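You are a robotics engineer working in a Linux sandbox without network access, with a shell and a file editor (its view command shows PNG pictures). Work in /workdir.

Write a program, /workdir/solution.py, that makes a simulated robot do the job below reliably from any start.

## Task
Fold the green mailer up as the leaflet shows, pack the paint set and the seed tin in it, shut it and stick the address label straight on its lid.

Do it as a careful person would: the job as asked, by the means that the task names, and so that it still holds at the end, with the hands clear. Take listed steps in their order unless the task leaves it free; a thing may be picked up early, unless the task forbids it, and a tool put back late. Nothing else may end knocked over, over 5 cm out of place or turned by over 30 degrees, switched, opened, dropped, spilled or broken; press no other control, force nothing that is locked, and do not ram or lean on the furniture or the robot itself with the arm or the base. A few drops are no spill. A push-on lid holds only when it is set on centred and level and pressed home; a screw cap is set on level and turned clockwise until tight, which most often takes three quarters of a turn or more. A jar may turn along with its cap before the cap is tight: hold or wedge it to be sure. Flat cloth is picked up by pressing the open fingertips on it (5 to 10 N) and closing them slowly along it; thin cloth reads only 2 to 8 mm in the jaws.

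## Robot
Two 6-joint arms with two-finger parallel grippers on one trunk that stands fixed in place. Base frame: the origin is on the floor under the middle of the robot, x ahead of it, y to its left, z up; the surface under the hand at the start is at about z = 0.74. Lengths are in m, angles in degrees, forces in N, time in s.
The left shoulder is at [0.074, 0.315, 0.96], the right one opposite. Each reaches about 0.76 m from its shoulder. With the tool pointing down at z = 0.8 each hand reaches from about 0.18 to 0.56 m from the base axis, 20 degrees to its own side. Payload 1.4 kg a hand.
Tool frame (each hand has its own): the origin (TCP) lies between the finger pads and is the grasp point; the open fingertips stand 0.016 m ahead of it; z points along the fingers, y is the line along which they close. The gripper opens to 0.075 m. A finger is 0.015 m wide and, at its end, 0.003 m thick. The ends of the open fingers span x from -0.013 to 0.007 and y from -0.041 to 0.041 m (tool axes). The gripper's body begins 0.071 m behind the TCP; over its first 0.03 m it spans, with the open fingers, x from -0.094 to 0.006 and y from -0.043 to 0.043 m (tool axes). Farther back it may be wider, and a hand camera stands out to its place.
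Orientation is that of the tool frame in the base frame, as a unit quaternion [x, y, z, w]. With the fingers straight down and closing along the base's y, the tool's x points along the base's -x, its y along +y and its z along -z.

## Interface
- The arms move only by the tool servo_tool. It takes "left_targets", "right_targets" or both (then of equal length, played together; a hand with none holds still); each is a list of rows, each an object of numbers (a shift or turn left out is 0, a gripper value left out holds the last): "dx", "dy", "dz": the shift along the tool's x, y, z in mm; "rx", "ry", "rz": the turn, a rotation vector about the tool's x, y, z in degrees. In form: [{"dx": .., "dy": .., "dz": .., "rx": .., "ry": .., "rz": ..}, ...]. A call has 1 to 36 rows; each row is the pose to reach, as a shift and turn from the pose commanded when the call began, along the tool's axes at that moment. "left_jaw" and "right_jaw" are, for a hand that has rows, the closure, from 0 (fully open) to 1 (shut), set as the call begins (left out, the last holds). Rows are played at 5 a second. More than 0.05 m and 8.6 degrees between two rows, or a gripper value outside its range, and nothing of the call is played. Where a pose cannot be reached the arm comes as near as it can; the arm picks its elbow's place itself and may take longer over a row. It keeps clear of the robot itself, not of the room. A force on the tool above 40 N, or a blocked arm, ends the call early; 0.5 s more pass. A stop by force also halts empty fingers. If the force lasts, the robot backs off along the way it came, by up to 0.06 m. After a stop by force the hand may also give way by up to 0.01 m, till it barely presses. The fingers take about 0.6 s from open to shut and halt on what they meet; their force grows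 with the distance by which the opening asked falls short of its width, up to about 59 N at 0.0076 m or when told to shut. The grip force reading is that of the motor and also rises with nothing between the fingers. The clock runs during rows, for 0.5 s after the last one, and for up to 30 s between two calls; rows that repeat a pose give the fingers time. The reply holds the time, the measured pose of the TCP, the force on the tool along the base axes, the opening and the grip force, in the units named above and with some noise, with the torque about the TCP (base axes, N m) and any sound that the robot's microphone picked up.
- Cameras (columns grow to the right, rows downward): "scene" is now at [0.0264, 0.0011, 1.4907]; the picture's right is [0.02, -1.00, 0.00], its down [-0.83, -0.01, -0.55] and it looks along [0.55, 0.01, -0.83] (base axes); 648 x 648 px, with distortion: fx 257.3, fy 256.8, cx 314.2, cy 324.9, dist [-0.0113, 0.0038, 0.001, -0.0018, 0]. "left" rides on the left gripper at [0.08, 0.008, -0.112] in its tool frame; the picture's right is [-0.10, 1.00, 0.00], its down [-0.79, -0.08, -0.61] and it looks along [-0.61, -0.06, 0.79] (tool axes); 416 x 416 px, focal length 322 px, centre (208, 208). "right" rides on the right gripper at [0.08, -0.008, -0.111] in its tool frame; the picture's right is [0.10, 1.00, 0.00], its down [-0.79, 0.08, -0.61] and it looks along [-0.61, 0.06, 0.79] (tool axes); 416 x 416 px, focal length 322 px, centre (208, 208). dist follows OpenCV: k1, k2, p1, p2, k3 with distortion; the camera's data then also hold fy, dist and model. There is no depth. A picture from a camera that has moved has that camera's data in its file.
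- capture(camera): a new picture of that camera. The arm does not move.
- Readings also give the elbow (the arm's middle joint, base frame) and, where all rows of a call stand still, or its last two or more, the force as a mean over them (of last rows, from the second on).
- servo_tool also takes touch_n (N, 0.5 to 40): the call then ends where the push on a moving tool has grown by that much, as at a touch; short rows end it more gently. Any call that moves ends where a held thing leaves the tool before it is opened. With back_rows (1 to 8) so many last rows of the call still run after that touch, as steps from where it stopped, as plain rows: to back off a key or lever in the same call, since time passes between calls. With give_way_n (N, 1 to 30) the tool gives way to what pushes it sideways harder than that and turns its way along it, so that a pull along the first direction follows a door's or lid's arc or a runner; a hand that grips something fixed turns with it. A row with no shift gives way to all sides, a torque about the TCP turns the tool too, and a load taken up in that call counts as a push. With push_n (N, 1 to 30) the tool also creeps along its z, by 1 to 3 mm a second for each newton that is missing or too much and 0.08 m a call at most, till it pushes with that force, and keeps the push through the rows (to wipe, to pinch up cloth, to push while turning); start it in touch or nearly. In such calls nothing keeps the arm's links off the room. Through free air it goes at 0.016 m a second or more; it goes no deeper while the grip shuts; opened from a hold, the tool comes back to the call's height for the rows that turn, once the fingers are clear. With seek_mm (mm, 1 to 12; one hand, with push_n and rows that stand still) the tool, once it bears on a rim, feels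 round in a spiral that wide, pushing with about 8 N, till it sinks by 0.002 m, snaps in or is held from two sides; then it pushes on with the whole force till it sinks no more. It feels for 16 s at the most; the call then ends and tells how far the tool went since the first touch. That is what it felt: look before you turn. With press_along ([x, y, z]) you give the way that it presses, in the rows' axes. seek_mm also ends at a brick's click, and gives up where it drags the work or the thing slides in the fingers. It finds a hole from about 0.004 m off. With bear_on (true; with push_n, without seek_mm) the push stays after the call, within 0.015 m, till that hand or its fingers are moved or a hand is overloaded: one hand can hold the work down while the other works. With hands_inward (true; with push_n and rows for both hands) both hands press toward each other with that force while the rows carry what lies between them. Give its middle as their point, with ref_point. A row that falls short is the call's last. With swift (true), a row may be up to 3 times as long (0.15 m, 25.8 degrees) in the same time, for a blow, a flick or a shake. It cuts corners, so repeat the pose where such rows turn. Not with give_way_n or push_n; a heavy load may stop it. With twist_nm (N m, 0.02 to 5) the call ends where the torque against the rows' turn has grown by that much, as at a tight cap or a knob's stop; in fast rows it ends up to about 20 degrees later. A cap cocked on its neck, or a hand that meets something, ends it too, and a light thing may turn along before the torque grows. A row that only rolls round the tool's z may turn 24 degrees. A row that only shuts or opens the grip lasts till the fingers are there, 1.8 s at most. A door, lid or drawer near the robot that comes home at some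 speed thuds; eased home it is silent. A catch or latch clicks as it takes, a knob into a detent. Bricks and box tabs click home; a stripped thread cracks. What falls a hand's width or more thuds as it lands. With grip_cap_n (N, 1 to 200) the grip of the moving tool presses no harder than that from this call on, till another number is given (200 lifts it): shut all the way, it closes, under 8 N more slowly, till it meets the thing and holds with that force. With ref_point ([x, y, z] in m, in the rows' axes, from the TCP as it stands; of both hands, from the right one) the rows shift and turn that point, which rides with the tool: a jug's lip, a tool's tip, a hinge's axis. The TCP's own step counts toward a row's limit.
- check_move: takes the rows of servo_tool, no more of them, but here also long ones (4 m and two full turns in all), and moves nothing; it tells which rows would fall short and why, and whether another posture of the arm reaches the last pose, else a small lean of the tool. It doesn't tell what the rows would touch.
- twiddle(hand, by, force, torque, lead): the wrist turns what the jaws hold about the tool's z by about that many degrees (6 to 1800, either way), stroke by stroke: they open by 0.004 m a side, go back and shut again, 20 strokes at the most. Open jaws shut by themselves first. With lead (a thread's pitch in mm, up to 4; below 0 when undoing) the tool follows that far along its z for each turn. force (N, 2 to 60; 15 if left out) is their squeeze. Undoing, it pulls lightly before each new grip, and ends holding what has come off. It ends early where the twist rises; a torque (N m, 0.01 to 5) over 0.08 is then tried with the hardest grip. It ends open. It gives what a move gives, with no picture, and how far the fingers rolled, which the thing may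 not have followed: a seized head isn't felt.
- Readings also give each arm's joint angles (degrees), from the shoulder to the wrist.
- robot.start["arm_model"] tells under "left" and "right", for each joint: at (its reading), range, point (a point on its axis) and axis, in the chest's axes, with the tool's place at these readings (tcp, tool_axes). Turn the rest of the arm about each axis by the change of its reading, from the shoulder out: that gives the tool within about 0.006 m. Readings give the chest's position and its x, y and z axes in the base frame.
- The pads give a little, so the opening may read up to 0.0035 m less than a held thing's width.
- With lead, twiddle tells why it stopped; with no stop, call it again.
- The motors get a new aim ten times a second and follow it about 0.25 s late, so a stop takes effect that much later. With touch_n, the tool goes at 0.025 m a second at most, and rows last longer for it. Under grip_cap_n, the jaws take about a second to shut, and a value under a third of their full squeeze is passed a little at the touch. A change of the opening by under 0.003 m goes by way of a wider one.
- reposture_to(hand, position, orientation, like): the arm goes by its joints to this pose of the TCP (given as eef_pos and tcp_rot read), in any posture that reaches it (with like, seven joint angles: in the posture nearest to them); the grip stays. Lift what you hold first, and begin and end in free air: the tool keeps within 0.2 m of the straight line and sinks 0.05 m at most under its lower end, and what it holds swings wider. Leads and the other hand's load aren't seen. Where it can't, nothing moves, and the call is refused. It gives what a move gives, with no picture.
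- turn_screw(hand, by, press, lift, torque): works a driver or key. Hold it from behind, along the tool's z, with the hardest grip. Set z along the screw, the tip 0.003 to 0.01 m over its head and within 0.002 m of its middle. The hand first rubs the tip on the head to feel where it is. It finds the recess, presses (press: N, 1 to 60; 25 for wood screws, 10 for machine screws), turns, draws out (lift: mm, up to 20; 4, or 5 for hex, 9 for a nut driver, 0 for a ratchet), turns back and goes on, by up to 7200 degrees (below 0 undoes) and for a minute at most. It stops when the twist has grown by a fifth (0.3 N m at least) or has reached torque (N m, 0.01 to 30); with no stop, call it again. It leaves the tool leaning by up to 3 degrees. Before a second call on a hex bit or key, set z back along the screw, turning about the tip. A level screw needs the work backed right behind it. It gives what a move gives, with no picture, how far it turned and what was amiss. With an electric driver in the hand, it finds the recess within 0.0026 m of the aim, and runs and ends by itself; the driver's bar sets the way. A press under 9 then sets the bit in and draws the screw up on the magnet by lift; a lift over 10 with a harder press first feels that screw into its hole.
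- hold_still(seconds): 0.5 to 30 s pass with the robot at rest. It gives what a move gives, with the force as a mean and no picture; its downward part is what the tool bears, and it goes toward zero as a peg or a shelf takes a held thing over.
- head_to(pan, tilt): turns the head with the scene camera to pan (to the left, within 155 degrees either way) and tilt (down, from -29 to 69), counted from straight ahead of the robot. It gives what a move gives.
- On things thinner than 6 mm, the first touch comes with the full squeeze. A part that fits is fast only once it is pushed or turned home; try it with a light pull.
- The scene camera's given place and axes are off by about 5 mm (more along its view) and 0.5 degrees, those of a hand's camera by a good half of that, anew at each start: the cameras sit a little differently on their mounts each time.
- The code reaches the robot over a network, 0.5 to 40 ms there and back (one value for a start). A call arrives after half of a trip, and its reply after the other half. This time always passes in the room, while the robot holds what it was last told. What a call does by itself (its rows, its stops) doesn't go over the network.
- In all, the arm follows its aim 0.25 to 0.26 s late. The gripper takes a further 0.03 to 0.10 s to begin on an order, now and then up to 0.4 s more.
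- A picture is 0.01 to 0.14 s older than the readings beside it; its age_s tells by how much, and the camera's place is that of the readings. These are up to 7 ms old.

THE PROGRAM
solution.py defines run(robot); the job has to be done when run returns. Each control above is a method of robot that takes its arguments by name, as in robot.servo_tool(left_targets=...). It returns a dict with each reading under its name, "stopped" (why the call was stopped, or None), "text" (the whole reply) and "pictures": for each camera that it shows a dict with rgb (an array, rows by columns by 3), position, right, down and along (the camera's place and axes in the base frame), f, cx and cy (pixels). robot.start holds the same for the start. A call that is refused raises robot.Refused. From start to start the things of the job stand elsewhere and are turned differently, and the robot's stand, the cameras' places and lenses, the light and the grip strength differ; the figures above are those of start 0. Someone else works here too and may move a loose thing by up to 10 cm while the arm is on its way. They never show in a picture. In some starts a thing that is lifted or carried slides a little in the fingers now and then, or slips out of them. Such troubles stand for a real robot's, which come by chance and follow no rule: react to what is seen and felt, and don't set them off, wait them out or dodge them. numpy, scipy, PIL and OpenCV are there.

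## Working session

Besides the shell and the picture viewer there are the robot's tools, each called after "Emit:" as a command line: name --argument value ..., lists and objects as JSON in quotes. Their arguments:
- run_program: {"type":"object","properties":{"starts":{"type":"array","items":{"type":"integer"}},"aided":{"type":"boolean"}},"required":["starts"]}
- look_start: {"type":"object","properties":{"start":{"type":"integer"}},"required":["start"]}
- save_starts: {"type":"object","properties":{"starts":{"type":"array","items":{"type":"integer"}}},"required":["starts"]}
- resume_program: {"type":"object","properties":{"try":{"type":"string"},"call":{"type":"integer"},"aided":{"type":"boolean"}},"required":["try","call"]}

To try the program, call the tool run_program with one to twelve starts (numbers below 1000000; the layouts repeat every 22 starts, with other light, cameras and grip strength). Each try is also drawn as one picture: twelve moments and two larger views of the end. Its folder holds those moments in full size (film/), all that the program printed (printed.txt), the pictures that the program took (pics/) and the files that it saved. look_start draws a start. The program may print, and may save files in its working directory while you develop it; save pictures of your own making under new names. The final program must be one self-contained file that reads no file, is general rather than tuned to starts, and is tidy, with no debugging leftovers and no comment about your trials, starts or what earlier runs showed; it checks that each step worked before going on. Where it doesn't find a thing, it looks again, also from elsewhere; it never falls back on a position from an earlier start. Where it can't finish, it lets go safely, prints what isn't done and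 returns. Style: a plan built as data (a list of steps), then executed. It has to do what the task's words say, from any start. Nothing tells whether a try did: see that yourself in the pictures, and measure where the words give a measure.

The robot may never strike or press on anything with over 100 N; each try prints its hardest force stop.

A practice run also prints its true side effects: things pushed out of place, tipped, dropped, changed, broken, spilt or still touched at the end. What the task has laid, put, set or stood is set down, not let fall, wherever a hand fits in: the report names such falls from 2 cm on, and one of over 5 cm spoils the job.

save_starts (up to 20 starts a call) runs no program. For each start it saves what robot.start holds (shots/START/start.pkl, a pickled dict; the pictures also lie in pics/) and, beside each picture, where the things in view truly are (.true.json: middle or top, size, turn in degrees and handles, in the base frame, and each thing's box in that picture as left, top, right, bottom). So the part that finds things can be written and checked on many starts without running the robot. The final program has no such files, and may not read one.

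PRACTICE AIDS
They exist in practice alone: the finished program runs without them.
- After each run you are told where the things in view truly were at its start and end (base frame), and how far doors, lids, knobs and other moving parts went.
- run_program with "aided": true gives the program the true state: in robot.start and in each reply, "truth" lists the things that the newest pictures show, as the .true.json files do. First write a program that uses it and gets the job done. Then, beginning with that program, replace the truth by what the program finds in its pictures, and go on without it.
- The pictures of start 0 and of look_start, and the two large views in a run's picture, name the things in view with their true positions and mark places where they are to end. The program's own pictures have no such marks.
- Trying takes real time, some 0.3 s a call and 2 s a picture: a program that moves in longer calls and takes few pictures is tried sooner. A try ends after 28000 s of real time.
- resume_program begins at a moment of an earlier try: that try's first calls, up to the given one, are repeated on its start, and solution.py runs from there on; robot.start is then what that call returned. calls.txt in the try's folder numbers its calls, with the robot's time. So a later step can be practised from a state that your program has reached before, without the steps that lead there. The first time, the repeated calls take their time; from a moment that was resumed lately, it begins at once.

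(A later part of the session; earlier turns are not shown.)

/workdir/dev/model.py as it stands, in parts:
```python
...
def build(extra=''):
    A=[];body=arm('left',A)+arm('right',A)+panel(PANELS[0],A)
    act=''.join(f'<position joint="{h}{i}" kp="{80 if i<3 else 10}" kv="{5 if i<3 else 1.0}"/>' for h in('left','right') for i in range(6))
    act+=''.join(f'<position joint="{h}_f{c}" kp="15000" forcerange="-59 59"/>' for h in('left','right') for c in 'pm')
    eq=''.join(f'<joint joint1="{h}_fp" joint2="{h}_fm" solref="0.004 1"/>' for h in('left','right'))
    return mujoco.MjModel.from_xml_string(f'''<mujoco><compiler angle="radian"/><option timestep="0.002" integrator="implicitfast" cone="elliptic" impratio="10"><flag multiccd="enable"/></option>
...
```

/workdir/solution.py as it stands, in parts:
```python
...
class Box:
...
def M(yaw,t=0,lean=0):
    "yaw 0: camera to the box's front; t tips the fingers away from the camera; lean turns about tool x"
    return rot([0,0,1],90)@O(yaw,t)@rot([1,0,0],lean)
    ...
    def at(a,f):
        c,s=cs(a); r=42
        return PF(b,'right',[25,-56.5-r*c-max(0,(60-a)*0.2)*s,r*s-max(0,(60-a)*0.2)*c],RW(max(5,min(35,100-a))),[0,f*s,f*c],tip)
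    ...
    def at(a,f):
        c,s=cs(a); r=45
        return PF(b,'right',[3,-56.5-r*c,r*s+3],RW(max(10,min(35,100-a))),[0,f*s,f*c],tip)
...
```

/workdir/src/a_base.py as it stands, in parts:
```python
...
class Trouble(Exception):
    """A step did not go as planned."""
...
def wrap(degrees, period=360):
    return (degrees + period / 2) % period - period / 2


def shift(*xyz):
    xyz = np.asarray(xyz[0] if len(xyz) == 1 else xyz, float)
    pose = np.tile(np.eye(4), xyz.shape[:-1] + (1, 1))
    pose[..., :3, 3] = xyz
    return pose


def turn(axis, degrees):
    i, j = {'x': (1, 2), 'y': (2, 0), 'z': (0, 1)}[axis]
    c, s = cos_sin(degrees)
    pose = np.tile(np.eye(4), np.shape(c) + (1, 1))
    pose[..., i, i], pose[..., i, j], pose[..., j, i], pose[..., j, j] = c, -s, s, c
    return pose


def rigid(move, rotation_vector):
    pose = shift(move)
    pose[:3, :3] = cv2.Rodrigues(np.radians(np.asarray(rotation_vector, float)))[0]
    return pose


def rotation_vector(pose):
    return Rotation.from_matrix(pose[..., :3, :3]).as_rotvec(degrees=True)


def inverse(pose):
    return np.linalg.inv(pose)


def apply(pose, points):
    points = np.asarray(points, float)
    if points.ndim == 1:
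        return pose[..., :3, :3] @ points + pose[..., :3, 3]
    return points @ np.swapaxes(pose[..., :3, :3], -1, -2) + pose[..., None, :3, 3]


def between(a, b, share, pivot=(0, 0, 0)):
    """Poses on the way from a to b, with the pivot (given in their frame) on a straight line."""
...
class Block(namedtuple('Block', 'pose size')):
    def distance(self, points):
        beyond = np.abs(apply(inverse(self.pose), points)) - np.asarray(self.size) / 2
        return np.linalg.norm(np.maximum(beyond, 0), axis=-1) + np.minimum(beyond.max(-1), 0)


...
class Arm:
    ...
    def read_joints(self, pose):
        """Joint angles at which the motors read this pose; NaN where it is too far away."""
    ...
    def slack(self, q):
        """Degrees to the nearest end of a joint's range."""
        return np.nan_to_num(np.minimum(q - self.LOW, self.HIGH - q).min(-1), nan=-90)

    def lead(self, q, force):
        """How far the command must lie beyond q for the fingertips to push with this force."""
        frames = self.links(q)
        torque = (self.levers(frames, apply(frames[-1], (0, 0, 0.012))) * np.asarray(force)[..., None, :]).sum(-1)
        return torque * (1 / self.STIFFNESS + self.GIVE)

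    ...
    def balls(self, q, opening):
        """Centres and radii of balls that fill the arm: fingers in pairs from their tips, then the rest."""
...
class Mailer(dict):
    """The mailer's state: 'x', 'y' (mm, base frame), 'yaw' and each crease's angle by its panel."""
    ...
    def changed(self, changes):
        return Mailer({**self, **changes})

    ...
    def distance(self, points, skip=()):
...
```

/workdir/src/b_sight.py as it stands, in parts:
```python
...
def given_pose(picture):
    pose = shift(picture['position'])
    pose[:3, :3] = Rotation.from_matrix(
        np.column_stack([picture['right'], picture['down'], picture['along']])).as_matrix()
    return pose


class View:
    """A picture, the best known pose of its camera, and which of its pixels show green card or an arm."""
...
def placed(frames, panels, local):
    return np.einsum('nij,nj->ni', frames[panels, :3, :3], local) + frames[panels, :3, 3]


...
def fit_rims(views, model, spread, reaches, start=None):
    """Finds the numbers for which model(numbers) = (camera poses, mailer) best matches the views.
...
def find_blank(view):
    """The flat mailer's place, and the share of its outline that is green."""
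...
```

View /workdir/tmp/a.png

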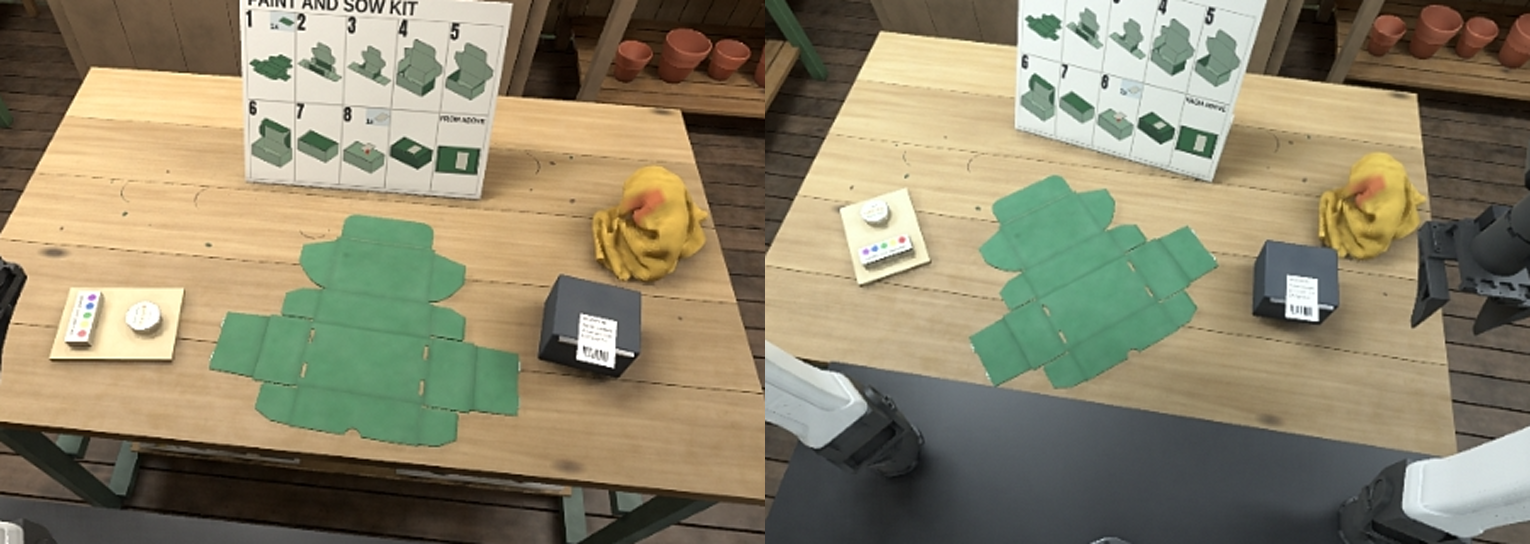

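```bash
cd /workdir; cat > src/d_cell.py <<'EOF'


# --------------------------------------------------------------------------------------- motion

DOWN = turn('y', 180)                    # fingers down, hand camera towards the robot
PARK = {hand: shift(0.2, -0.53 * SIDE[hand], 1.0) @ turn('z', -40 * SIDE[hand]) @ DOWN for hand in HANDS}
STAND = Block(shift(0, 0, 0.878), (0.32, 1.0, 0.036))
MAST = Block(shift(-0.02, 0, 1.2), (0.16, 0.14, 0.8))
OPEN = 75                                # mm
TIP = np.array([0, 0, 0.014])
NO_FORCE = np.zeros(3)
Way = namedtuple('Way', 'pose force', defaults=[NO_FORCE])


class Cell:
    """The robot, with what is known about its arms and the things on the table."""

    def __init__(self, robot):
        self.robot, self.reply = robot, robot.start
        self.arms = {hand: Arm(hand) for hand in HANDS}
        self.mounts = {hand: inverse(self.read_pose(hand)) @ given_pose(robot.start['pictures'][hand])
                       for hand in HANDS}
        self.opening = {hand: robot.start[hand + '_grip_width'] / MM for hand in HANDS}
        self.command, self.aim, self.force, self.lag = {}, {}, {}, {}
        self.scene_error = np.eye(4)
        self.blocks = {'stand': STAND, 'mast': MAST}
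        self.mailer = None
        self.sounds = []
        self.forget_commands(HANDS)

    def read_pose(self, hand):
        pose = shift(self.reply[hand + '_eef_pos'])
        pose[:3, :3] = Rotation.from_quat(self.reply[hand + '_tcp_rot']).as_matrix()
        return pose

    def joints(self, hand):
        return self.arms[hand].read_joints(self.read_pose(hand))

    def pose(self, hand):
        return self.arms[hand].pose(self.joints(hand))

    def aimed(self, hand):
        return self.arms[hand].pose(self.aim[hand])

    def push(self, hand):
        arm = self.arms[hand]
        return arm.push(self.joints(hand), arm.read_joints(self.command[hand]) - self.lag[hand] * arm.FRICTION)

    def grip(self, hand):
        return self.reply[hand + '_grip_width'] / MM

    def forget_commands(self, hands):
        for hand in hands:
            self.command[hand], self.aim[hand] = self.read_pose(hand), self.joints(hand)
            self.force[hand], self.lag[hand] = NO_FORCE, np.zeros(6)

    def wait(self, seconds):
        self.reply = self.robot.hold_still(seconds=seconds)

    def look(self, camera):
        picture = self.robot.capture(camera=camera)['pictures'][camera]
        joints = {hand: self.joints(hand) for hand in HANDS}
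        if camera in HANDS:
            joints[camera] = self.arms[camera].read_joints(given_pose(picture) @ inverse(self.mounts[camera]))
            pose = self.eye(camera, joints[camera], self.arms[camera].error)
        else:
            pose = given_pose(picture) @ self.scene_error
        view = View(picture, pose, [self.arms[hand].balls(joints[hand], self.grip(hand)) for hand in HANDS])
        view.joints = joints.get(camera)
        return view

    def eye(self, hand, q, error):
        return self.arms[hand].pose(q, error) @ self.mounts[hand] @ rigid(error[11:14] * MM, error[14:17])

    def room(self, hand, q, opening, mailer=None, touching=False, skip=()):
        """The arm's least distance from the table, the things on it and the mailer. With `touching`
        the ends of the fingers may be at the table and the mailer."""
        centres, radii = self.arms[hand].balls(np.nan_to_num(q), opening)
        gaps = centres[..., 2] - TABLE
        if mailer:
            gaps = np.minimum(gaps, mailer.distance(centres, skip))
        if touching:
            gaps[..., :8] += np.repeat([0.1, 0.016, 0.011, 0.005], 2)
        for name, block in self.blocks.items():
            if name not in skip:
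                gaps = np.minimum(gaps, block.distance(centres))
        return (gaps - radii).min(-1)

    def apart(self, q, opening=None):
        (a, a_radii), (b, b_radii) = [self.arms[hand].balls(q[hand], (opening or self.opening)[hand]) for hand in HANDS]
        squares = (a * a).sum(-1)[..., None] + (b * b).sum(-1)[..., None, :] - 2 * a @ np.swapaxes(b, -1, -2)
        return (np.sqrt(np.abs(squares)) - a_radii[:, None] - b_radii).min((-1, -2))

    def play(self, tracks, jaws=None, **options):
        """Plays, for each hand given, rows of (joint angles, force); `jaws` are openings in mm."""
        rows = {hand: [] for hand in tracks}
        for hand, track in tracks.items():
            arm, lag = self.arms[hand], self.lag[hand]
            last = self.aim[hand] + arm.lead(self.aim[hand], self.force[hand])
            for q, force in track:
                led = q + arm.lead(q, force)
                if arm.slack(led) < -2:
                    raise Trouble(f'the {hand} hand cannot reach')
                lag, last = np.clip(lag + (led - last) / 0.15, -1, 1), led
                rows[hand].append((arm.read_pose(led + lag * arm.FRICTION), q, force, lag))
        poses = {hand: [self.command[hand]] for hand in tracks}
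        for together in zip(*rows.values()):
            steps = [inverse(poses[hand][-1]) @ row[0] for hand, row in zip(rows, together)]
            count = int(max(max(np.linalg.norm(s[:3, 3]) / 0.048, np.linalg.norm(rotation_vector(s)) / 8.2)
                            for s in steps)) + 1
            for hand, row in zip(rows, together):
                poses[hand].extend(between(poses[hand][-1], row[0], np.arange(1, count + 1) / count))
        for hand, opening in (jaws or {}).items():
            options[hand + '_jaw'] = float(np.clip(1 - opening / OPEN, 0, 1))
        first = 0
        while first < len(poses[hand]) - 1:
            steps = {hand: inverse(path[first]) @ np.array(path[first + 1:first + 37]) for hand, path in poses.items()}
            count = min(np.cumprod(np.linalg.norm(rotation_vector(s), axis=1) < 120).sum() for s in steps.values())
            targets = {hand + '_targets': [dict(zip(('dx', 'dy', 'dz', 'rx', 'ry', 'rz'), map(float, row)))
                                           for row in np.c_[s[:, :3, 3] / MM, rotation_vector(s)][:count]]
                       for hand, s in steps.items()}
            verdict = self.robot.check_move(**targets)['text']
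            if 'fall short' in verdict:
                raise Trouble(verdict)
            self.reply = self.robot.servo_tool(**targets, **options)
            self.opening.update(jaws or {})
            self.sounds += [line for line in self.reply['text'].splitlines() if 'click' in line]
            if self.reply['stopped']:
                self.forget_commands(HANDS)
                raise Trouble(self.reply['stopped'])
            if 'out of reach' in self.reply['text']:
                self.forget_commands(tracks)
                raise Trouble('a move fell short')
            first += count
            for hand in tracks:
                self.command[hand] = poses[hand][first]
                self.aim[hand], self.force[hand] = self.arms[hand].read_joints(self.command[hand]), NO_FORCE
        for hand in tracks:
            _, self.aim[hand], self.force[hand], self.lag[hand] = rows[hand][-1]

    def move(self, ways, speed=0.05, jaws=None, **options):
        """Moves the fingertips of the hands given in straight lines through equally many ways."""
        tracks = {hand: [] for hand in ways}
        last = [Way(self.aimed(hand), self.force[hand]) for hand in ways]
        for together in zip(*ways.values()):
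            together = [way if isinstance(way, Way) else Way(way) for way in together]
            count = 1 + int(max(max(np.linalg.norm(apply(b.pose, TIP) - apply(a.pose, TIP)) / (0.2 * speed),
                                    np.linalg.norm(rotation_vector(inverse(a.pose) @ b.pose)) / 5,
                                    np.linalg.norm(b.force - a.force) / 2) for a, b in zip(last, together)))
            share = np.arange(1, count + 1) / count
            for hand, a, b in zip(ways, last, together):
                tracks[hand] += zip(self.arms[hand].joints(between(a.pose, b.pose, share, TIP)),
                                    a.force + np.outer(share, b.force - a.force))
            last = together
        self.play(tracks, jaws, **options)

    def set_jaws(self, hand, opening, rows=3, **options):
        self.play({hand: [(self.aim[hand], self.force[hand])] * rows}, {hand: opening}, **options)

    def travel(self, hand, pose, opening=None):
        """Takes the hand through free air to the pose, round whatever is in the way."""
        arm, start = self.arms[hand], self.aim[hand]
        opening = self.opening[hand] if opening is None else opening
        widest = {**self.opening, hand: max(opening, self.opening[hand])}
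        goal = arm.joints(pose)
        if arm.slack(goal) < -2:
            raise Trouble(f'the {hand} hand cannot reach')

        def room(q):
            return np.minimum(self.room(hand, q, widest[hand], self.mailer), self.apart({**self.aim, hand: q}, widest))

        def line(stops, step):
            return np.vstack([np.linspace(a, b, 2 + int(np.abs((b - a) / [1, 1, 1, 1.3, 1.3, 1.5]).max() / step))[1:]
                              for a, b in zip(stops, stops[1:])])

        def shortfall(stops):
            q = np.vstack([start, line(stops, 1.5)])
            gaps, tips = room(q), apply(arm.read_pose(q), TIP)
            wanted = np.minimum.reduce([np.full(len(q), 0.025)] + [
                gaps[end] - 0.003 + 0.2 * np.linalg.norm(tips - tips[end], axis=1) for end in (0, -1)])
            return (wanted - gaps).max()

        random = np.random.default_rng(0)
        ends = (self.aimed(hand), pose)
        routes = [[start, goal]]
        for size in np.linspace(0.03, 0.25, 300):
            vias = [arm.joints(shift(size * (random.normal(0, 0.4, 3) + (0, 0, 0.7))) @ end
                               @ shift(0, 0, -size * random.random())) for end in ends]
            if random.random() < 0.3:
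                vias.insert(1, arm.joints(PARK[hand]) * 0.5 + (start + goal) / 4 + random.normal(0, 15, 6))
            routes.append([start] + [via for via in vias if arm.slack(via) > 0 and random.random() < 0.8] + [goal])
        routes.sort(key=lambda stops: len(line(stops, 1.5)))
        best = (np.inf, None)
        for stops in routes:
            best = min(best, (shortfall(stops), stops), key=lambda pair: pair[0])
            if best[0] <= 0:
                break
        if best[0] > 0.012:
            raise Trouble(f'the {hand} hand has no free way')
        self.play({hand: [(q, NO_FORCE) for q in line(best[1], 5)] + [(goal, NO_FORCE)]}, {hand: opening})

    def park(self, *hands):
        for hand in hands or HANDS:
            if np.abs(self.aimed(hand) - PARK[hand]).max() > 0.05:
                self.travel(hand, PARK[hand])
EOF
cat > src/e_survey.py <<'EOF'


# --------------------------------------------------------------------------------------- survey

def survey(cell):
    cell.park()
    cell.reply = cell.robot.head_to(pan=0, tilt=58)
    view = cell.look('scene')
    blank, share = find_blank(view)
    if share < 0.85:
        raise Trouble('the flat mailer is not in sight')
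    given = view.pose

    def model(numbers):
        return ([given @ rigid(numbers[:3] * MM, numbers[3:6])],
                blank.changed({key: blank[key] + n for key, n in zip(('x', 'y', 'yaw'), numbers[6:])}))

    numbers, _ = fit_rims([view], model, [4, 4, 6, 0.5, 0.5, 0.5, 20, 20, 10], (6, 3, 2, 2))
    cell.mailer = model(numbers)[1]
    cell.scene_error = cell.scene_error @ inverse(given) @ view.pose


def calibrate(cell, hand):
    """Learns what the arm's readings miss from its camera's pictures of the flat mailer."""
    arm, random, count = cell.arms[hand], np.random.default_rng(len(cell.sounds)), 4000
    poses = (shift(cell.mailer.at(0, 50, 0)[:3, 3] + random.uniform((-0.15, -0.17, 0.06), (0.1, 0.17, 0.15), (count, 3)))
             @ turn('z', random.uniform(-130, 130, count)) @ DOWN
             @ turn('y', random.uniform(-30, 40, count)) @ turn('x', random.uniform(-50, 50, count)))
    q = arm.joints(poses)
    frames = np.array(list(cell.mailer.frames().values()))
    rims = apply(inverse(poses @ cell.mounts[hand]), placed(frames, RIM_PANEL, RIM_POINT)[RIM_ACROSS < 0])
    right, down = np.moveaxis(rims[..., :2] / np.maximum(rims[..., 2:], 1e-3), -1, 0)
    seen = ((np.abs(right) < 0.6) & (down > -0.6) & (down < 0.1)).sum(1)
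    q = q[(arm.slack(q) > 6) & (cell.room(hand, q, 0) > 0.04) & (seen > 90)]
    chosen = [cell.aim[hand]]
    for _ in range(11):
        chosen.append(q[np.linalg.norm((q[:, None] - chosen) * [2, 2, 1, 1, 1.5, 0.6], axis=2).min(1).argmax()])
    views = []
    for q in sorted(chosen[1:], key=lambda q: q[5]):
        cell.travel(hand, arm.pose(q), 0)
        views.append(cell.look(hand))
    cell.park(hand)
    q = np.array([view.joints for view in views])
    error, agreeing = fit_rims(views, lambda numbers: (cell.eye(hand, q, numbers), cell.mailer),
                               arm.SPREAD, (60, 60, 40, 20, 12, 6, 4, 3))
    print(hand, error.round(1), agreeing)
    if np.median(agreeing) < 50:
        raise Trouble(f"the {hand} hand's pictures do not match the mailer")
    arm.error = error
EOF
cat > dev/wrap.py <<'EOF'

# ===== development wrapper =====
import pickle, sys, traceback, base64, zlib, time
np.set_printoptions(suppress=True, linewidth=200, precision=1)
SH={'front wall':'F','back wall':'B','lid':'lid','tuck flap':'tuck'}
for s_ in HANDS:
    for n_,k_ in (('front ear','fe'),('back ear','be'),('outer wall','o'),('wall top','t'),('inner wall','i'),('lid wing','w')): SH[s_+' '+n_]=s_[0].upper()+k_
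class Spy:
    def __init__(s, r): s.r=r; s.start=r.start; s.Refused=r.Refused; s.n=0; s.truth={}; s.pics=[]; s.t=0; s.fresh=[]; s.note(r.start)
    def note(s, o):
        s.t=o.get('t',s.t)
        if o.get('truth') is not None:
            s.fresh=[t['name'] for t in o['truth']]
            for t in o['truth']: s.truth[t['name']]=t
    def __getattr__(s, k):
        def f(**kw):
            s.n+=1; o=getattr(s.r,k)(**kw); s.note(o)
            for line in o['text'].splitlines():
                if any(w in line for w in ('click','thud','sound','heard','crack')): print('   sound',s.t,line[:100])
            return o
        return f
def true_mailer(cell):
    T=cell.robot.truth; m=Mailer(cell.mailer or {})
    for n in SH:
        if 'green mailer '+n in cell.robot.fresh: m[n]=T['green mailer '+n]['now']
    if 'green mailer' in cell.robot.fresh:
        t=T['green mailer']; d=getattr(cell,'gauge',(0,0,0)); m.update(x=t['centre'][0]*1000+d[0],y=t['centre'][1]*1000+d[1],yaw=t['yaw']+d[2],tilt=t['tilt'])
    return m
def brief(m): return f"M({m['x']:.0f},{m['y']:.0f},{m['yaw']:.0f}"+(f",t{m['tilt']}" if m['tilt'] else '')+') '+' '.join(f"{SH[n]}={m[n]:.0f}" for n in SH if abs(m[n])>2.4)
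def show(cell, tag='', *hands):
    s=f"{cell.robot.t:.0f} #{cell.robot.n} {tag} "; I=inverse(cell.mailer.pose)
    for h in hands:
        s+=f"{h[0]}{np.round(apply(I@cell.pose(h),TIP)/MM).astype(int).tolist()} e{np.round(I[:3,:3]@(apply(cell.pose(h),TIP)-apply(cell.aimed(h),TIP))/MM).astype(int).tolist()} F{np.round(I[:3,:3]@cell.push(h),1).tolist()} w{cell.grip(h):.0f} "
    print((s+(brief(true_mailer(cell)) if cell.robot.truth else '')).replace(', ',','))
_look=Cell.look
def look_(s,c):
    v=_look(s,c); s.robot.pics.append(dict(n=s.robot.n,cam=c,picture=v.lens,pose=v.pose,balls=[s.arms[h].balls(s.joints(h),s.grip(h)) for h in HANDS],mailer=dict(s.mailer or {}),true=dict(true_mailer(s)),truth=dict(s.robot.truth),fresh=s.robot.fresh,tool={h:s.pose(h) for h in HANDS})); return v
Cell.look=look_
def plain(v):
    if isinstance(v,Mailer): return ('@M',{k:float(x) for k,x in v.items()})
    if isinstance(v,Block): return ('@B',plain(v.pose),plain(v.size))
    if isinstance(v,Arm): return ('@A','left' if v.foot[1,3]>0 else 'right',plain(v.error))
    if isinstance(v,np.ndarray): return ('@N',v.tolist())
    if isinstance(v,np.generic): return v.item()
    if isinstance(v,dict): return {k:plain(x) for k,x in v.items()}
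    if isinstance(v,(list,tuple)): return [plain(x) for x in v]
    return v
def rich(v):
    if isinstance(v,tuple):
        if v[0]=='@M': return Mailer(v[1])
        if v[0]=='@B': return Block(rich(v[1]),rich(v[2]))
        if v[0]=='@N': return np.array(v[1])
        a=Arm(v[1]); a.error=rich(v[2]); return a
    if isinstance(v,dict): return {k:rich(x) for k,x in v.items()}
    if isinstance(v,list): return [rich(x) for x in v]
    return v
def mark(cell,name):
    open(f'mark_{name}.txt','w').write(repr((cell.robot.n,plain({k:v for k,v in cell.__dict__.items() if k not in('robot','reply')}))))
    show(cell,'== '+str(name))
def run(robot):
    spy=Spy(robot); out=sys.stdout; sys.stdout=open('out.txt','w',buffering=1)
    try:
        if MARK:
            cell=Cell.__new__(Cell); cell.__dict__.update(rich(MARK[1])); cell.robot=spy; cell.reply=robot.start; spy.n=MARK[0]
            if 'left_eef_pos' not in robot.start: cell.wait(0.5)
        else: cell=Cell(spy)
        main(cell)
    except Exception: print([(f.name,f.lineno) for f in traceback.extract_tb(sys.exc_info()[2])][1:], repr(sys.exc_info()[1])[:400])
    sys.stdout.close(); sys.stdout=out
    pickle.dump(spy.pics,open('views.pkl','wb'))
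EOF
cat > dev/build.py <<'EOF'
import sys,glob
# build.py experiment [run mark]
src=''.join(open(f).read() for f in sorted(glob.glob('/workdir/src/*.py')))
mark='None'
if len(sys.argv)>2:
    d=glob.glob(f'/workdir/runs/{sys.argv[2]}*')[0];mark=open(f'{d}/mark_{sys.argv[3]}.txt').read();print(d.split('/')[-1],'call',mark[1:mark.index(',')])
open('/workdir/solution.py','w').write(src+open('/workdir/dev/wrap.py').read()+f'\nnan=np.nan\nMARK={mark}\n'+open(f'/workdir/dev/{sys.argv[1]}.py').read())
compile(open('/workdir/solution.py').read(),'s','exec')
EOF
cat > dev/f1.py <<'EOF'
def main(cell):
    survey(cell)
    t=cell.robot.truth['green mailer'];m=cell.mailer
    cell.gauge=(m['x']-t['centre'][0]*1000,m['y']-t['centre'][1]*1000,0.3)
    cell.blocks['feeder']=Block(shift(0.503,-0.296,0.777)@turn('z',-100),(0.12,0.118,0.076))
    cell.blocks['label']=Block(shift(0.459,-0.288,0.812)@turn('z',-100),(0.06,0.08,0.01))
    cell.blocks['leaflet']=Block(shift(0.83,0.07,0.89),(0.1,0.48,0.3))
    cell.blocks['board']=Block(shift(0.456,0.405,0.754)@turn('z',6),(0.13,0.18,0.028))
    for h in HANDS: calibrate(cell,h)
    mark(cell,'cal')
EOF
python3 dev/build.py f1; echo 'cat $(ls -d /workdir/runs/* | tail -1)/out.txt' > o.sh
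```

```text
(no output)
```

Emit:
run_program --starts '[16]' --aided true

```text
start 16: the program ran to its end; ended at 113 s after 82 calls; force stops 0; side effects: none; picture: runs/024_start16/film.png
truly, at the start (base frame, m): green mailer middle [0.44, 0.021, 0.741], turned -94.0 degrees; paint set middle [0.459, 0.448, 0.758], turned 6.0 degrees; green mailer inside top [0.444, 0.021, 0.743], turned -94.0 degrees; seed tin middle [0.468, 0.358, 0.758], turned 6.0 degrees; address label middle [0.467, -0.293, 0.815], turned -100.0 degrees; green mailer left front ear middle [0.36, 0.141, 0.741], turned to -0.0 degrees (shut 90.0, open 0.0); green mailer left wall top middle [0.45, 0.181, 0.741], turned to 0.0 degrees (shut 90.0, open 0.0); green mailer left inner wall middle [0.452, 0.215, 0.741], turned to 0.0 degrees (shut 90.0, open 0.0); green mailer left outer wall middle [0.447, 0.146, 0.741], turned to -0.0 degrees (shut 90.0, open 0.0); green mailer front wall middle [0.352, 0.026, 0.741], turned to 0.0 degrees (shut 90.0, open 0.0); green mailer left back ear middle [0.533, 0.13, 0.741], turned to 0.0 degrees (shut 90.0, open 0.0); label feeder middle [0.511, -0.301, 0.777], turned -100.0 degrees; gift board middle [0.464, 0.4, 0.744], turned 6.0 degrees; green mailer back wall middle [0.528, 0.016, 0.741], turned to -0.0 degrees (shut 90.0, open 0.0); green mailer right inner wall middle [0.428, -0.173, 0.741], turned to 0.0 degrees (shut 90.0, open 0.0); green mailer right front ear middle [0.346, -0.088, 0.741], turned to -0.0 degrees (shut 90.0, open 0.0)
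truly, at the end (base frame, m): green mailer middle [0.44, 0.021, 0.741], turned -94.0 degrees; paint set middle [0.459, 0.448, 0.758], turned 6.0 degrees; green mailer inside top [0.444, 0.021, 0.743], turned -94.0 degrees; seed tin middle [0.468, 0.358, 0.758], turned 6.0 degrees; address label middle [0.467, -0.293, 0.815], turned -100.0 degrees; gift board middle [0.464, 0.4, 0.744], turned 6.0 degrees; label feeder middle [0.511, -0.301, 0.777], turned -100.0 degrees
truly, parts that move: green mailer left front ear turns from 90 (shut) to 0 (open) degrees: -0 at the start, -0 to -0 on the way, -0 at the end; green mailer left wall top turns from 90 (shut) to 0 (open) degrees: 0 at the start, 0 to 0 on the way, 0 at the end; green mailer left inner wall turns from 90 (shut) to 0 (open) degrees: 0 at the start, 0 to 0 on the way, 0 at the end; green mailer left outer wall turns from 90 (shut) to 0 (open) degrees: -0 at the start, -0 to -0 on the way, -0 at the end; green mailer front wall turns from 90 (shut) to 0 (open) degrees: 0 at the start, 0 to 0 on the way, 0 at the end; green mailer left back ear turns from 90 (shut) to 0 (open) degrees: 0 at the start, 0 to 0 on the way, 0 at the end; green mailer back wall turns from 90 (shut) to 0 (open) degrees: -0 at the start, -0 to -0 on the way, -0 at the end; green mailer right inner wall turns from 90 (shut) to 0 (open) degrees: 0 at the start, 0 to 0 on the way, 0 at the end
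```

```bash
cd /workdir; sh o.sh
```

```text
left [-0.5 -0.3  0.6  0.8 -2.3  2.3 -4.4 -0.9 -2.8 -0.  -0.7  1.3  1.1 -2.1 -0.   0.1  0.1 -0.  -0.1 -0.3  0.3] [ 81 113 199 175 172 137 243 152 255  97 163]
right [ 1.1 -0.2  0.1  2.7  1.7  1.   8.   3.3 -0.8 -0.2 -1.1 -1.6 -0.1  1.8 -0.2 -0.2  0.1  0.   0.   0.4  0.1] [107   6 153 189 201 132 187 214 154 217 113]
113 #82 == cal M(432,26,-94) 
```

```bash
cd /workdir && ls && ls src dev runs && cat src/a_base.py
```

```text
dev
o.sh
pics
runs
shots
solution.py
src
start0
tmp
tools_montage.py
dev:
build.py
cam.py
e1.py
e2.py
e3.py
e4.py
e5.py
e6.py
e7.py
e8.py
e9.py
f1.py
flat.py
flat2.py
g7.py
lib0.py
lib1.py
model.py
mont.py
reach.py
t1.py
t10.py
t11.py
t2.py
t3.py
t4.py
t5.py
t6.py
t7.py
t8.py
t9.py
wrap.py
x16.py

runs:
003_start16
004_start16
005_start16
006_start16
007_start16
008_start16
009_start16
010_start16
011_start16
012_start16
013_start16
014_start16
015_start16
016_start16
017_start16
018_start16
019_start16
020_start16
021_start16
022_start16
023_start16
024_start16

src:
a_base.py
b_sight.py
d_cell.py
e_survey.py
"""Folds the green mailer, packs the paint set and the seed tin, shuts the lid and labels it.

Lengths are in m and poses are 4 x 4 matrices in the base frame, unless a name or a comment says
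otherwise. Places on the mailer are in mm: x to its right, y towards its lid, z up from the table.
"""
from collections import namedtuple

import cv2
import numpy as np
from scipy.ndimage import map_coordinates
from scipy.spatial.transform import Rotation

TABLE = 0.74
HANDS = ('left', 'right')
OTHER = {'left': 'right', 'right': 'left'}
SIDE = {'left': -1, 'right': 1}          # along the mailer's x
MM = 0.001


class Trouble(Exception):
    """A step did not go as planned."""


# ------------------------------------------------------------------------------------- geometry

def unit(v):
    v = np.asarray(v, float)
    return v / np.maximum(np.linalg.norm(v, axis=-1, keepdims=True), 1e-12)


def cos_sin(degrees):
    return np.cos(np.radians(degrees)), np.sin(np.radians(degrees))


def wrap(degrees, period=360):
    return (degrees + period / 2) % period - period / 2


def shift(*xyz):
    xyz = np.asarray(xyz[0] if len(xyz) == 1 else xyz, float)
    pose = np.tile(np.eye(4), xyz.shape[:-1] + (1, 1))
    pose[..., :3, 3] = xyz
    return pose


def turn(axis, degrees):
    i, j = {'x': (1, 2), 'y': (2, 0), 'z': (0, 1)}[axis]
    c, s = cos_sin(degrees)
    pose = np.tile(np.eye(4), np.shape(c) + (1, 1))
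    pose[..., i, i], pose[..., i, j], pose[..., j, i], pose[..., j, j] = c, -s, s, c
    return pose


def rigid(move, rotation_vector):
    pose = shift(move)
    pose[:3, :3] = cv2.Rodrigues(np.radians(np.asarray(rotation_vector, float)))[0]
    return pose


def rotation_vector(pose):
    return Rotation.from_matrix(pose[..., :3, :3]).as_rotvec(degrees=True)


def inverse(pose):
    return np.linalg.inv(pose)


def apply(pose, points):
    points = np.asarray(points, float)
    if points.ndim == 1:
        return pose[..., :3, :3] @ points + pose[..., :3, 3]
    return points @ np.swapaxes(pose[..., :3, :3], -1, -2) + pose[..., None, :3, 3]


def between(a, b, share, pivot=(0, 0, 0)):
    """Poses on the way from a to b, with the pivot (given in their frame) on a straight line."""
    share = np.asarray(share, float)[:, None]
    poses = shift(apply(a, pivot) * (1 - share) + apply(b, pivot) * share)
    poses[:, :3, :3] = a[:3, :3] @ Rotation.from_rotvec(
        share * rotation_vector(inverse(a) @ b), degrees=True).as_matrix()
    return poses @ shift(-np.asarray(pivot, float))


def yaw_of(pose):
    return np.degrees(np.arctan2(pose[1, 0], pose[0, 0]))


class Block(namedtuple('Block', 'pose size')):
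    def distance(self, points):
        beyond = np.abs(apply(inverse(self.pose), points)) - np.asarray(self.size) / 2
        return np.linalg.norm(np.maximum(beyond, 0), axis=-1) + np.minimum(beyond.max(-1), 0)


# ----------------------------------------------------------------------------------------- arms

class Arm:
    """Kinematics and shape of one arm. Joint angles are in degrees and alike for both arms.

    `error` holds what the motors' readings miss: 6 joint offsets, the shift (mm) and tilt of the
    arm's foot, the shift (mm) and turn of the hand's camera, and 4 joints' sag per N m."""

    LOW = np.array([-140, -80, 8, -85, -85, -114])
    HIGH = np.array([140, 112, 170, 85, 85, 114])
    STIFFNESS = np.radians([80, 80, 80, 10, 10, 10])        # N m a degree, of the motors
    GIVE = np.array([0.15, 0.06, 0.07, 0.5, 0.6, 0.5])      # degrees an N m, beyond the motors
    FRICTION = np.array([0.13, 0.38, 0.22, 0.15, 0.12, 0.15])   # degrees by which a joint lags
    SPREAD = np.array([2.5] * 6 + [10, 10, 5, 0.7, 0.7] + [2.5] * 3 + [0.5] * 3 + [0.1, 0.1, 0.3, 0.3])
    # Balls (x, y, z, radius in mm, tool frame) that fill one shut finger and the gripper's body.
    FINGER = np.array([(0, 1.5, 12, 3), (-3, 2, 3, 5), (-8, 2.5, -9, 7), (-14, 4, -24, 10),
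                       (-8, 6, -46, 8), (-30, 6, -42, 11), (-52, 6, -52, 10)])
    BODY = np.array([(x, y, -82, 14) for x in (-6, -82) for y in (-32, -11, 11, 32)] +
                    [(-44, -18, -85, 27), (-44, 18, -85, 27), (-44, 0, -125, 34), (15, 0, -121, 9),
                     (40, 0, -121, 9), (62, 0, -121, 10), (87, 0, -121, 23), (-44, 0, -166, 36)])

    def __init__(self, hand):
        self.foot = shift(0.06, -0.3 * SIDE[hand], 0.96)
        self.error = np.zeros(len(self.SPREAD))

    def links(self, q):
        q = np.moveaxis(np.asarray(q, float), -1, 0)
        frames = [self.foot @ turn('z', q[0])]
        frames.append(frames[-1] @ shift(0.02, 0, 0) @ turn('y', q[1]))
        frames.append(frames[-1] @ shift(0, 0, 0.264) @ turn('y', q[2]))
        frames.append(frames[-1] @ shift(-0.06, 0, 0.245) @ turn('y', q[3]))
        frames.append(frames[-1] @ shift(0, 0, 0.074) @ turn('x', q[4]))
        frames.append(frames[-1] @ turn('z', q[5]))
        frames.append(frames[-1] @ shift(0.044, 0, 0.1663))
        return frames

    def read_pose(self, q):
        return self.links(q)[-1]

    def read_joints(self, pose):
        """Joint angles at which the motors read this pose; NaN where it is too far away."""
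        wrist = apply(pose, (-0.044, 0, -0.1663)) - self.foot[:3, 3]
        swing = np.degrees(np.arctan2(wrist[..., 1], wrist[..., 0]))
        m = turn('z', -swing) @ pose
        pitch = np.arctan2(m[..., 0, 2], m[..., 2, 2]) % (2 * np.pi)
        out = np.hypot(wrist[..., 0], wrist[..., 1]) - 0.02 - 0.074 * np.sin(pitch)
        up = wrist[..., 2] - 0.074 * np.cos(pitch)
        upper, fore = 0.264, np.hypot(0.06, 0.245)
        with np.errstate(invalid='ignore'):
            bend = np.arccos((out ** 2 + up ** 2 - upper ** 2 - fore ** 2) / (2 * upper * fore))
        shoulder = np.arctan2(out, up) - np.arctan2(fore * np.sin(bend), upper + fore * np.cos(bend))
        elbow = bend + np.arctan2(0.06, 0.245)
        rest = (shoulder, elbow, pitch - shoulder - elbow, -np.arcsin(np.clip(m[..., 1, 2], -1, 1)),
                np.arctan2(m[..., 1, 0], m[..., 1, 1]))
        return np.stack([swing] + [np.degrees(a) for a in rest], -1)

    @staticmethod
    def levers(frames, point):
        """Torque on each joint for a unit force at the point: (..., 6, 3)."""
        return np.stack([np.cross(f[..., :3, axis], point - f[..., :3, 3])
                         for f, axis in zip(frames, (2, 1, 1, 1, 0, 2))], -2)

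    def joint_error(self, q, error):
        frames = self.links(q)
        weight = -self.levers(frames, apply(frames[5], (0, 0, 0.04)))[..., 2] * [0, 22, 18, 11, 9, 0]
        return error[:6] + weight * (self.GIVE + np.r_[0, error[17:21], 0])

    def foot_error(self, error):
        return self.foot @ rigid(error[6:9] * MM, [*error[9:11], 0]) @ inverse(self.foot)

    def pose(self, q, error=None):
        """Where the tool truly is when the motors read q."""
        error = self.error if error is None else error
        return self.foot_error(error) @ self.read_pose(q + self.joint_error(q, error))

    def joints(self, pose):
        q = self.read_joints(inverse(self.foot_error(self.error)) @ pose)
        return q - self.joint_error(q, self.error)

    def slack(self, q):
        """Degrees to the nearest end of a joint's range."""
        return np.nan_to_num(np.minimum(q - self.LOW, self.HIGH - q).min(-1), nan=-90)

    def lead(self, q, force):
        """How far the command must lie beyond q for the fingertips to push with this force."""
        frames = self.links(q)
        torque = (self.levers(frames, apply(frames[-1], (0, 0, 0.012))) * np.asarray(force)[..., None, :]).sum(-1)
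        return torque * (1 / self.STIFFNESS + self.GIVE)

    def push(self, q, command):
        """The force with which the fingertips push, from how far the joints trail their command."""
        frames = self.links(q)
        weight = 1 / np.array([0.4, 0.6, 0.6, 0.07, 0.07, 0.07])
        levers = self.levers(frames, apply(frames[-1], (0, 0, 0.012)))
        return np.linalg.lstsq(levers * weight[:, None], (command - q) * self.STIFFNESS * weight, rcond=None)[0]

    def balls(self, q, opening):
        """Centres and radii of balls that fill the arm: fingers in pairs from their tips, then the rest."""
        frames = self.links(q + self.joint_error(q, self.error))
        finger = self.FINGER + [0, opening / 2, 0, 0]
        hand = np.vstack([np.stack([finger, finger * [1, -1, 1, 1]], 1).reshape(-1, 4), self.BODY]) * MM
        wrist = np.array([(0.04, 0, 0.074, 0.034), (-0.03, 0, 0.045, 0.026), (0, 0, 0, 0.048)])
        fore = np.array([(-0.06, 0, z, 0.038) for z in (0.2, 0.15, 0.1, 0.05)] + [(0, 0, 0, 0.055)])
        parts = ((frames[6], hand), (frames[3], wrist), (frames[2], fore))
        foot = self.foot_error(self.error)
        return (np.concatenate([apply(foot @ f, b[:, :3]) for f, b in parts], -2),
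                np.concatenate([b[:, 3] for _, b in parts]))


# --------------------------------------------------------------------------------------- mailer

CARD = 2.8
Panel = namedtuple('Panel', 'parent hinge outline')


def make_panels():
    """Each panel's parent, hinge frame (x along the crease, y into the panel) and flat outline."""
    def both(half):
        return half + [(-x, y) for x, y in half[::-1]]

    ear = [(90, 58.7), (137, 58.7), (142.2, 63), (142.2, 102.5), (118, 115.7), (90, 117.4)]
    wing = [(82, 122), (100, 127.5), (113, 136.7), (126, 151.5), (136, 169.5), (136, 204), (82, 223)]
    rows = [('base', None, 0, 0, 0, both([(93.1, -56.5), (93.1, 56.5)])),
            ('front wall', 'base', 0, -56.5, 180, both([(90, -119.5), (90, -56.5)])),
            ('back wall', 'base', 0, 56.5, 0, both([(90, 56.5), (90, 119.6)])),
            ('lid', 'back wall', 0, 119.6, 0, both([(82, 119.6), (82, 229)])),
            ('tuck flap', 'lid', 0, 229, 0, both([(77, 229), (77, 268), (71, 280), (59, 285.3)]))]
    for side, s in SIDE.items():
        for name, parent, x, y, outline in (
                ('front ear', 'front wall', 90, -88, [(x, -y) for x, y in ear]),
                ('back ear', 'back wall', 90, 88, ear),
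                ('outer wall', 'base', 93.1, 0, [(93.1, -57.7), (156.4, -57.7), (156.4, 57.7), (93.1, 57.7)]),
                ('wall top', side + ' outer wall', 156.4, 0, [(156.4, -53.4), (163, -53.3), (163, 53.3), (156.4, 53.4)]),
                ('inner wall', side + ' wall top', 163, 0, [(163, -53.3), (225.6, -51.3), (225.6, 51.3), (163, 53.3)]),
                ('lid wing', 'lid', 82, 187, wing)):
            rows.append((f'{side} {name}', parent, s * x, y, -90 * s, [(s * x, y) for x, y in outline]))
    panels = {}
    for name, parent, x, y, heading, outline in rows:
        hinge = shift(x * MM, y * MM, CARD / 2 * MM) @ turn('z', heading)
        corners = apply(inverse(hinge), np.c_[outline, np.full(len(outline), CARD / 2)] * MM)
        if cv2.contourArea(corners[:, :2].astype(np.float32), True) < 0:
            corners = corners[::-1]
        panels[name] = Panel(parent, hinge, corners)
    return panels


PANELS = make_panels()
STEP_TO = {name: inverse(PANELS[p.parent].hinge) @ p.hinge for name, p in PANELS.items() if p.parent}


class Mailer(dict):
    """The mailer's state: 'x', 'y' (mm, base frame), 'yaw' and each crease's angle by its panel."""

    def __missing__(self, key):
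        return 0.0

    def changed(self, changes):
        return Mailer({**self, **changes})

    @property
    def pose(self):
        return shift(self['x'] * MM, self['y'] * MM, TABLE) @ turn('z', self['yaw'])

    def at(self, *xyz):
        """The mailer's frame, moved to a place given in mm."""
        return self.pose @ shift(np.array(xyz, float) * MM)

    def frames(self):
        """Each panel's frame: x along its crease, y towards its far edge, z out of its inner face."""
        frames = {'base': self.pose @ PANELS['base'].hinge}
        for (name, step), fold in zip(STEP_TO.items(), turn('x', [self[name] for name in STEP_TO])):
            frames[name] = frames[PANELS[name].parent] @ step @ fold
        return frames

    def distance(self, points, skip=()):
        nearest = np.full(points.shape[:-1], np.inf)
        for name, frame in self.frames().items():
            if name not in skip:
                local = apply(inverse(frame), points)
                nearest = np.minimum(nearest, np.hypot(np.maximum(outside(name, local), 0), local[..., 2]))
        return nearest - CARD / 2 * MM


def outside(name, local):
    """How far points, given in a panel's frame, lie beyond its outline."""
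    corners = PANELS[name].outline
    normals = np.cross(unit(np.roll(corners, -1, 0) - corners), (0, 0, 1))
    return (local @ normals.T - (corners * normals).sum(1)).max(-1)
```

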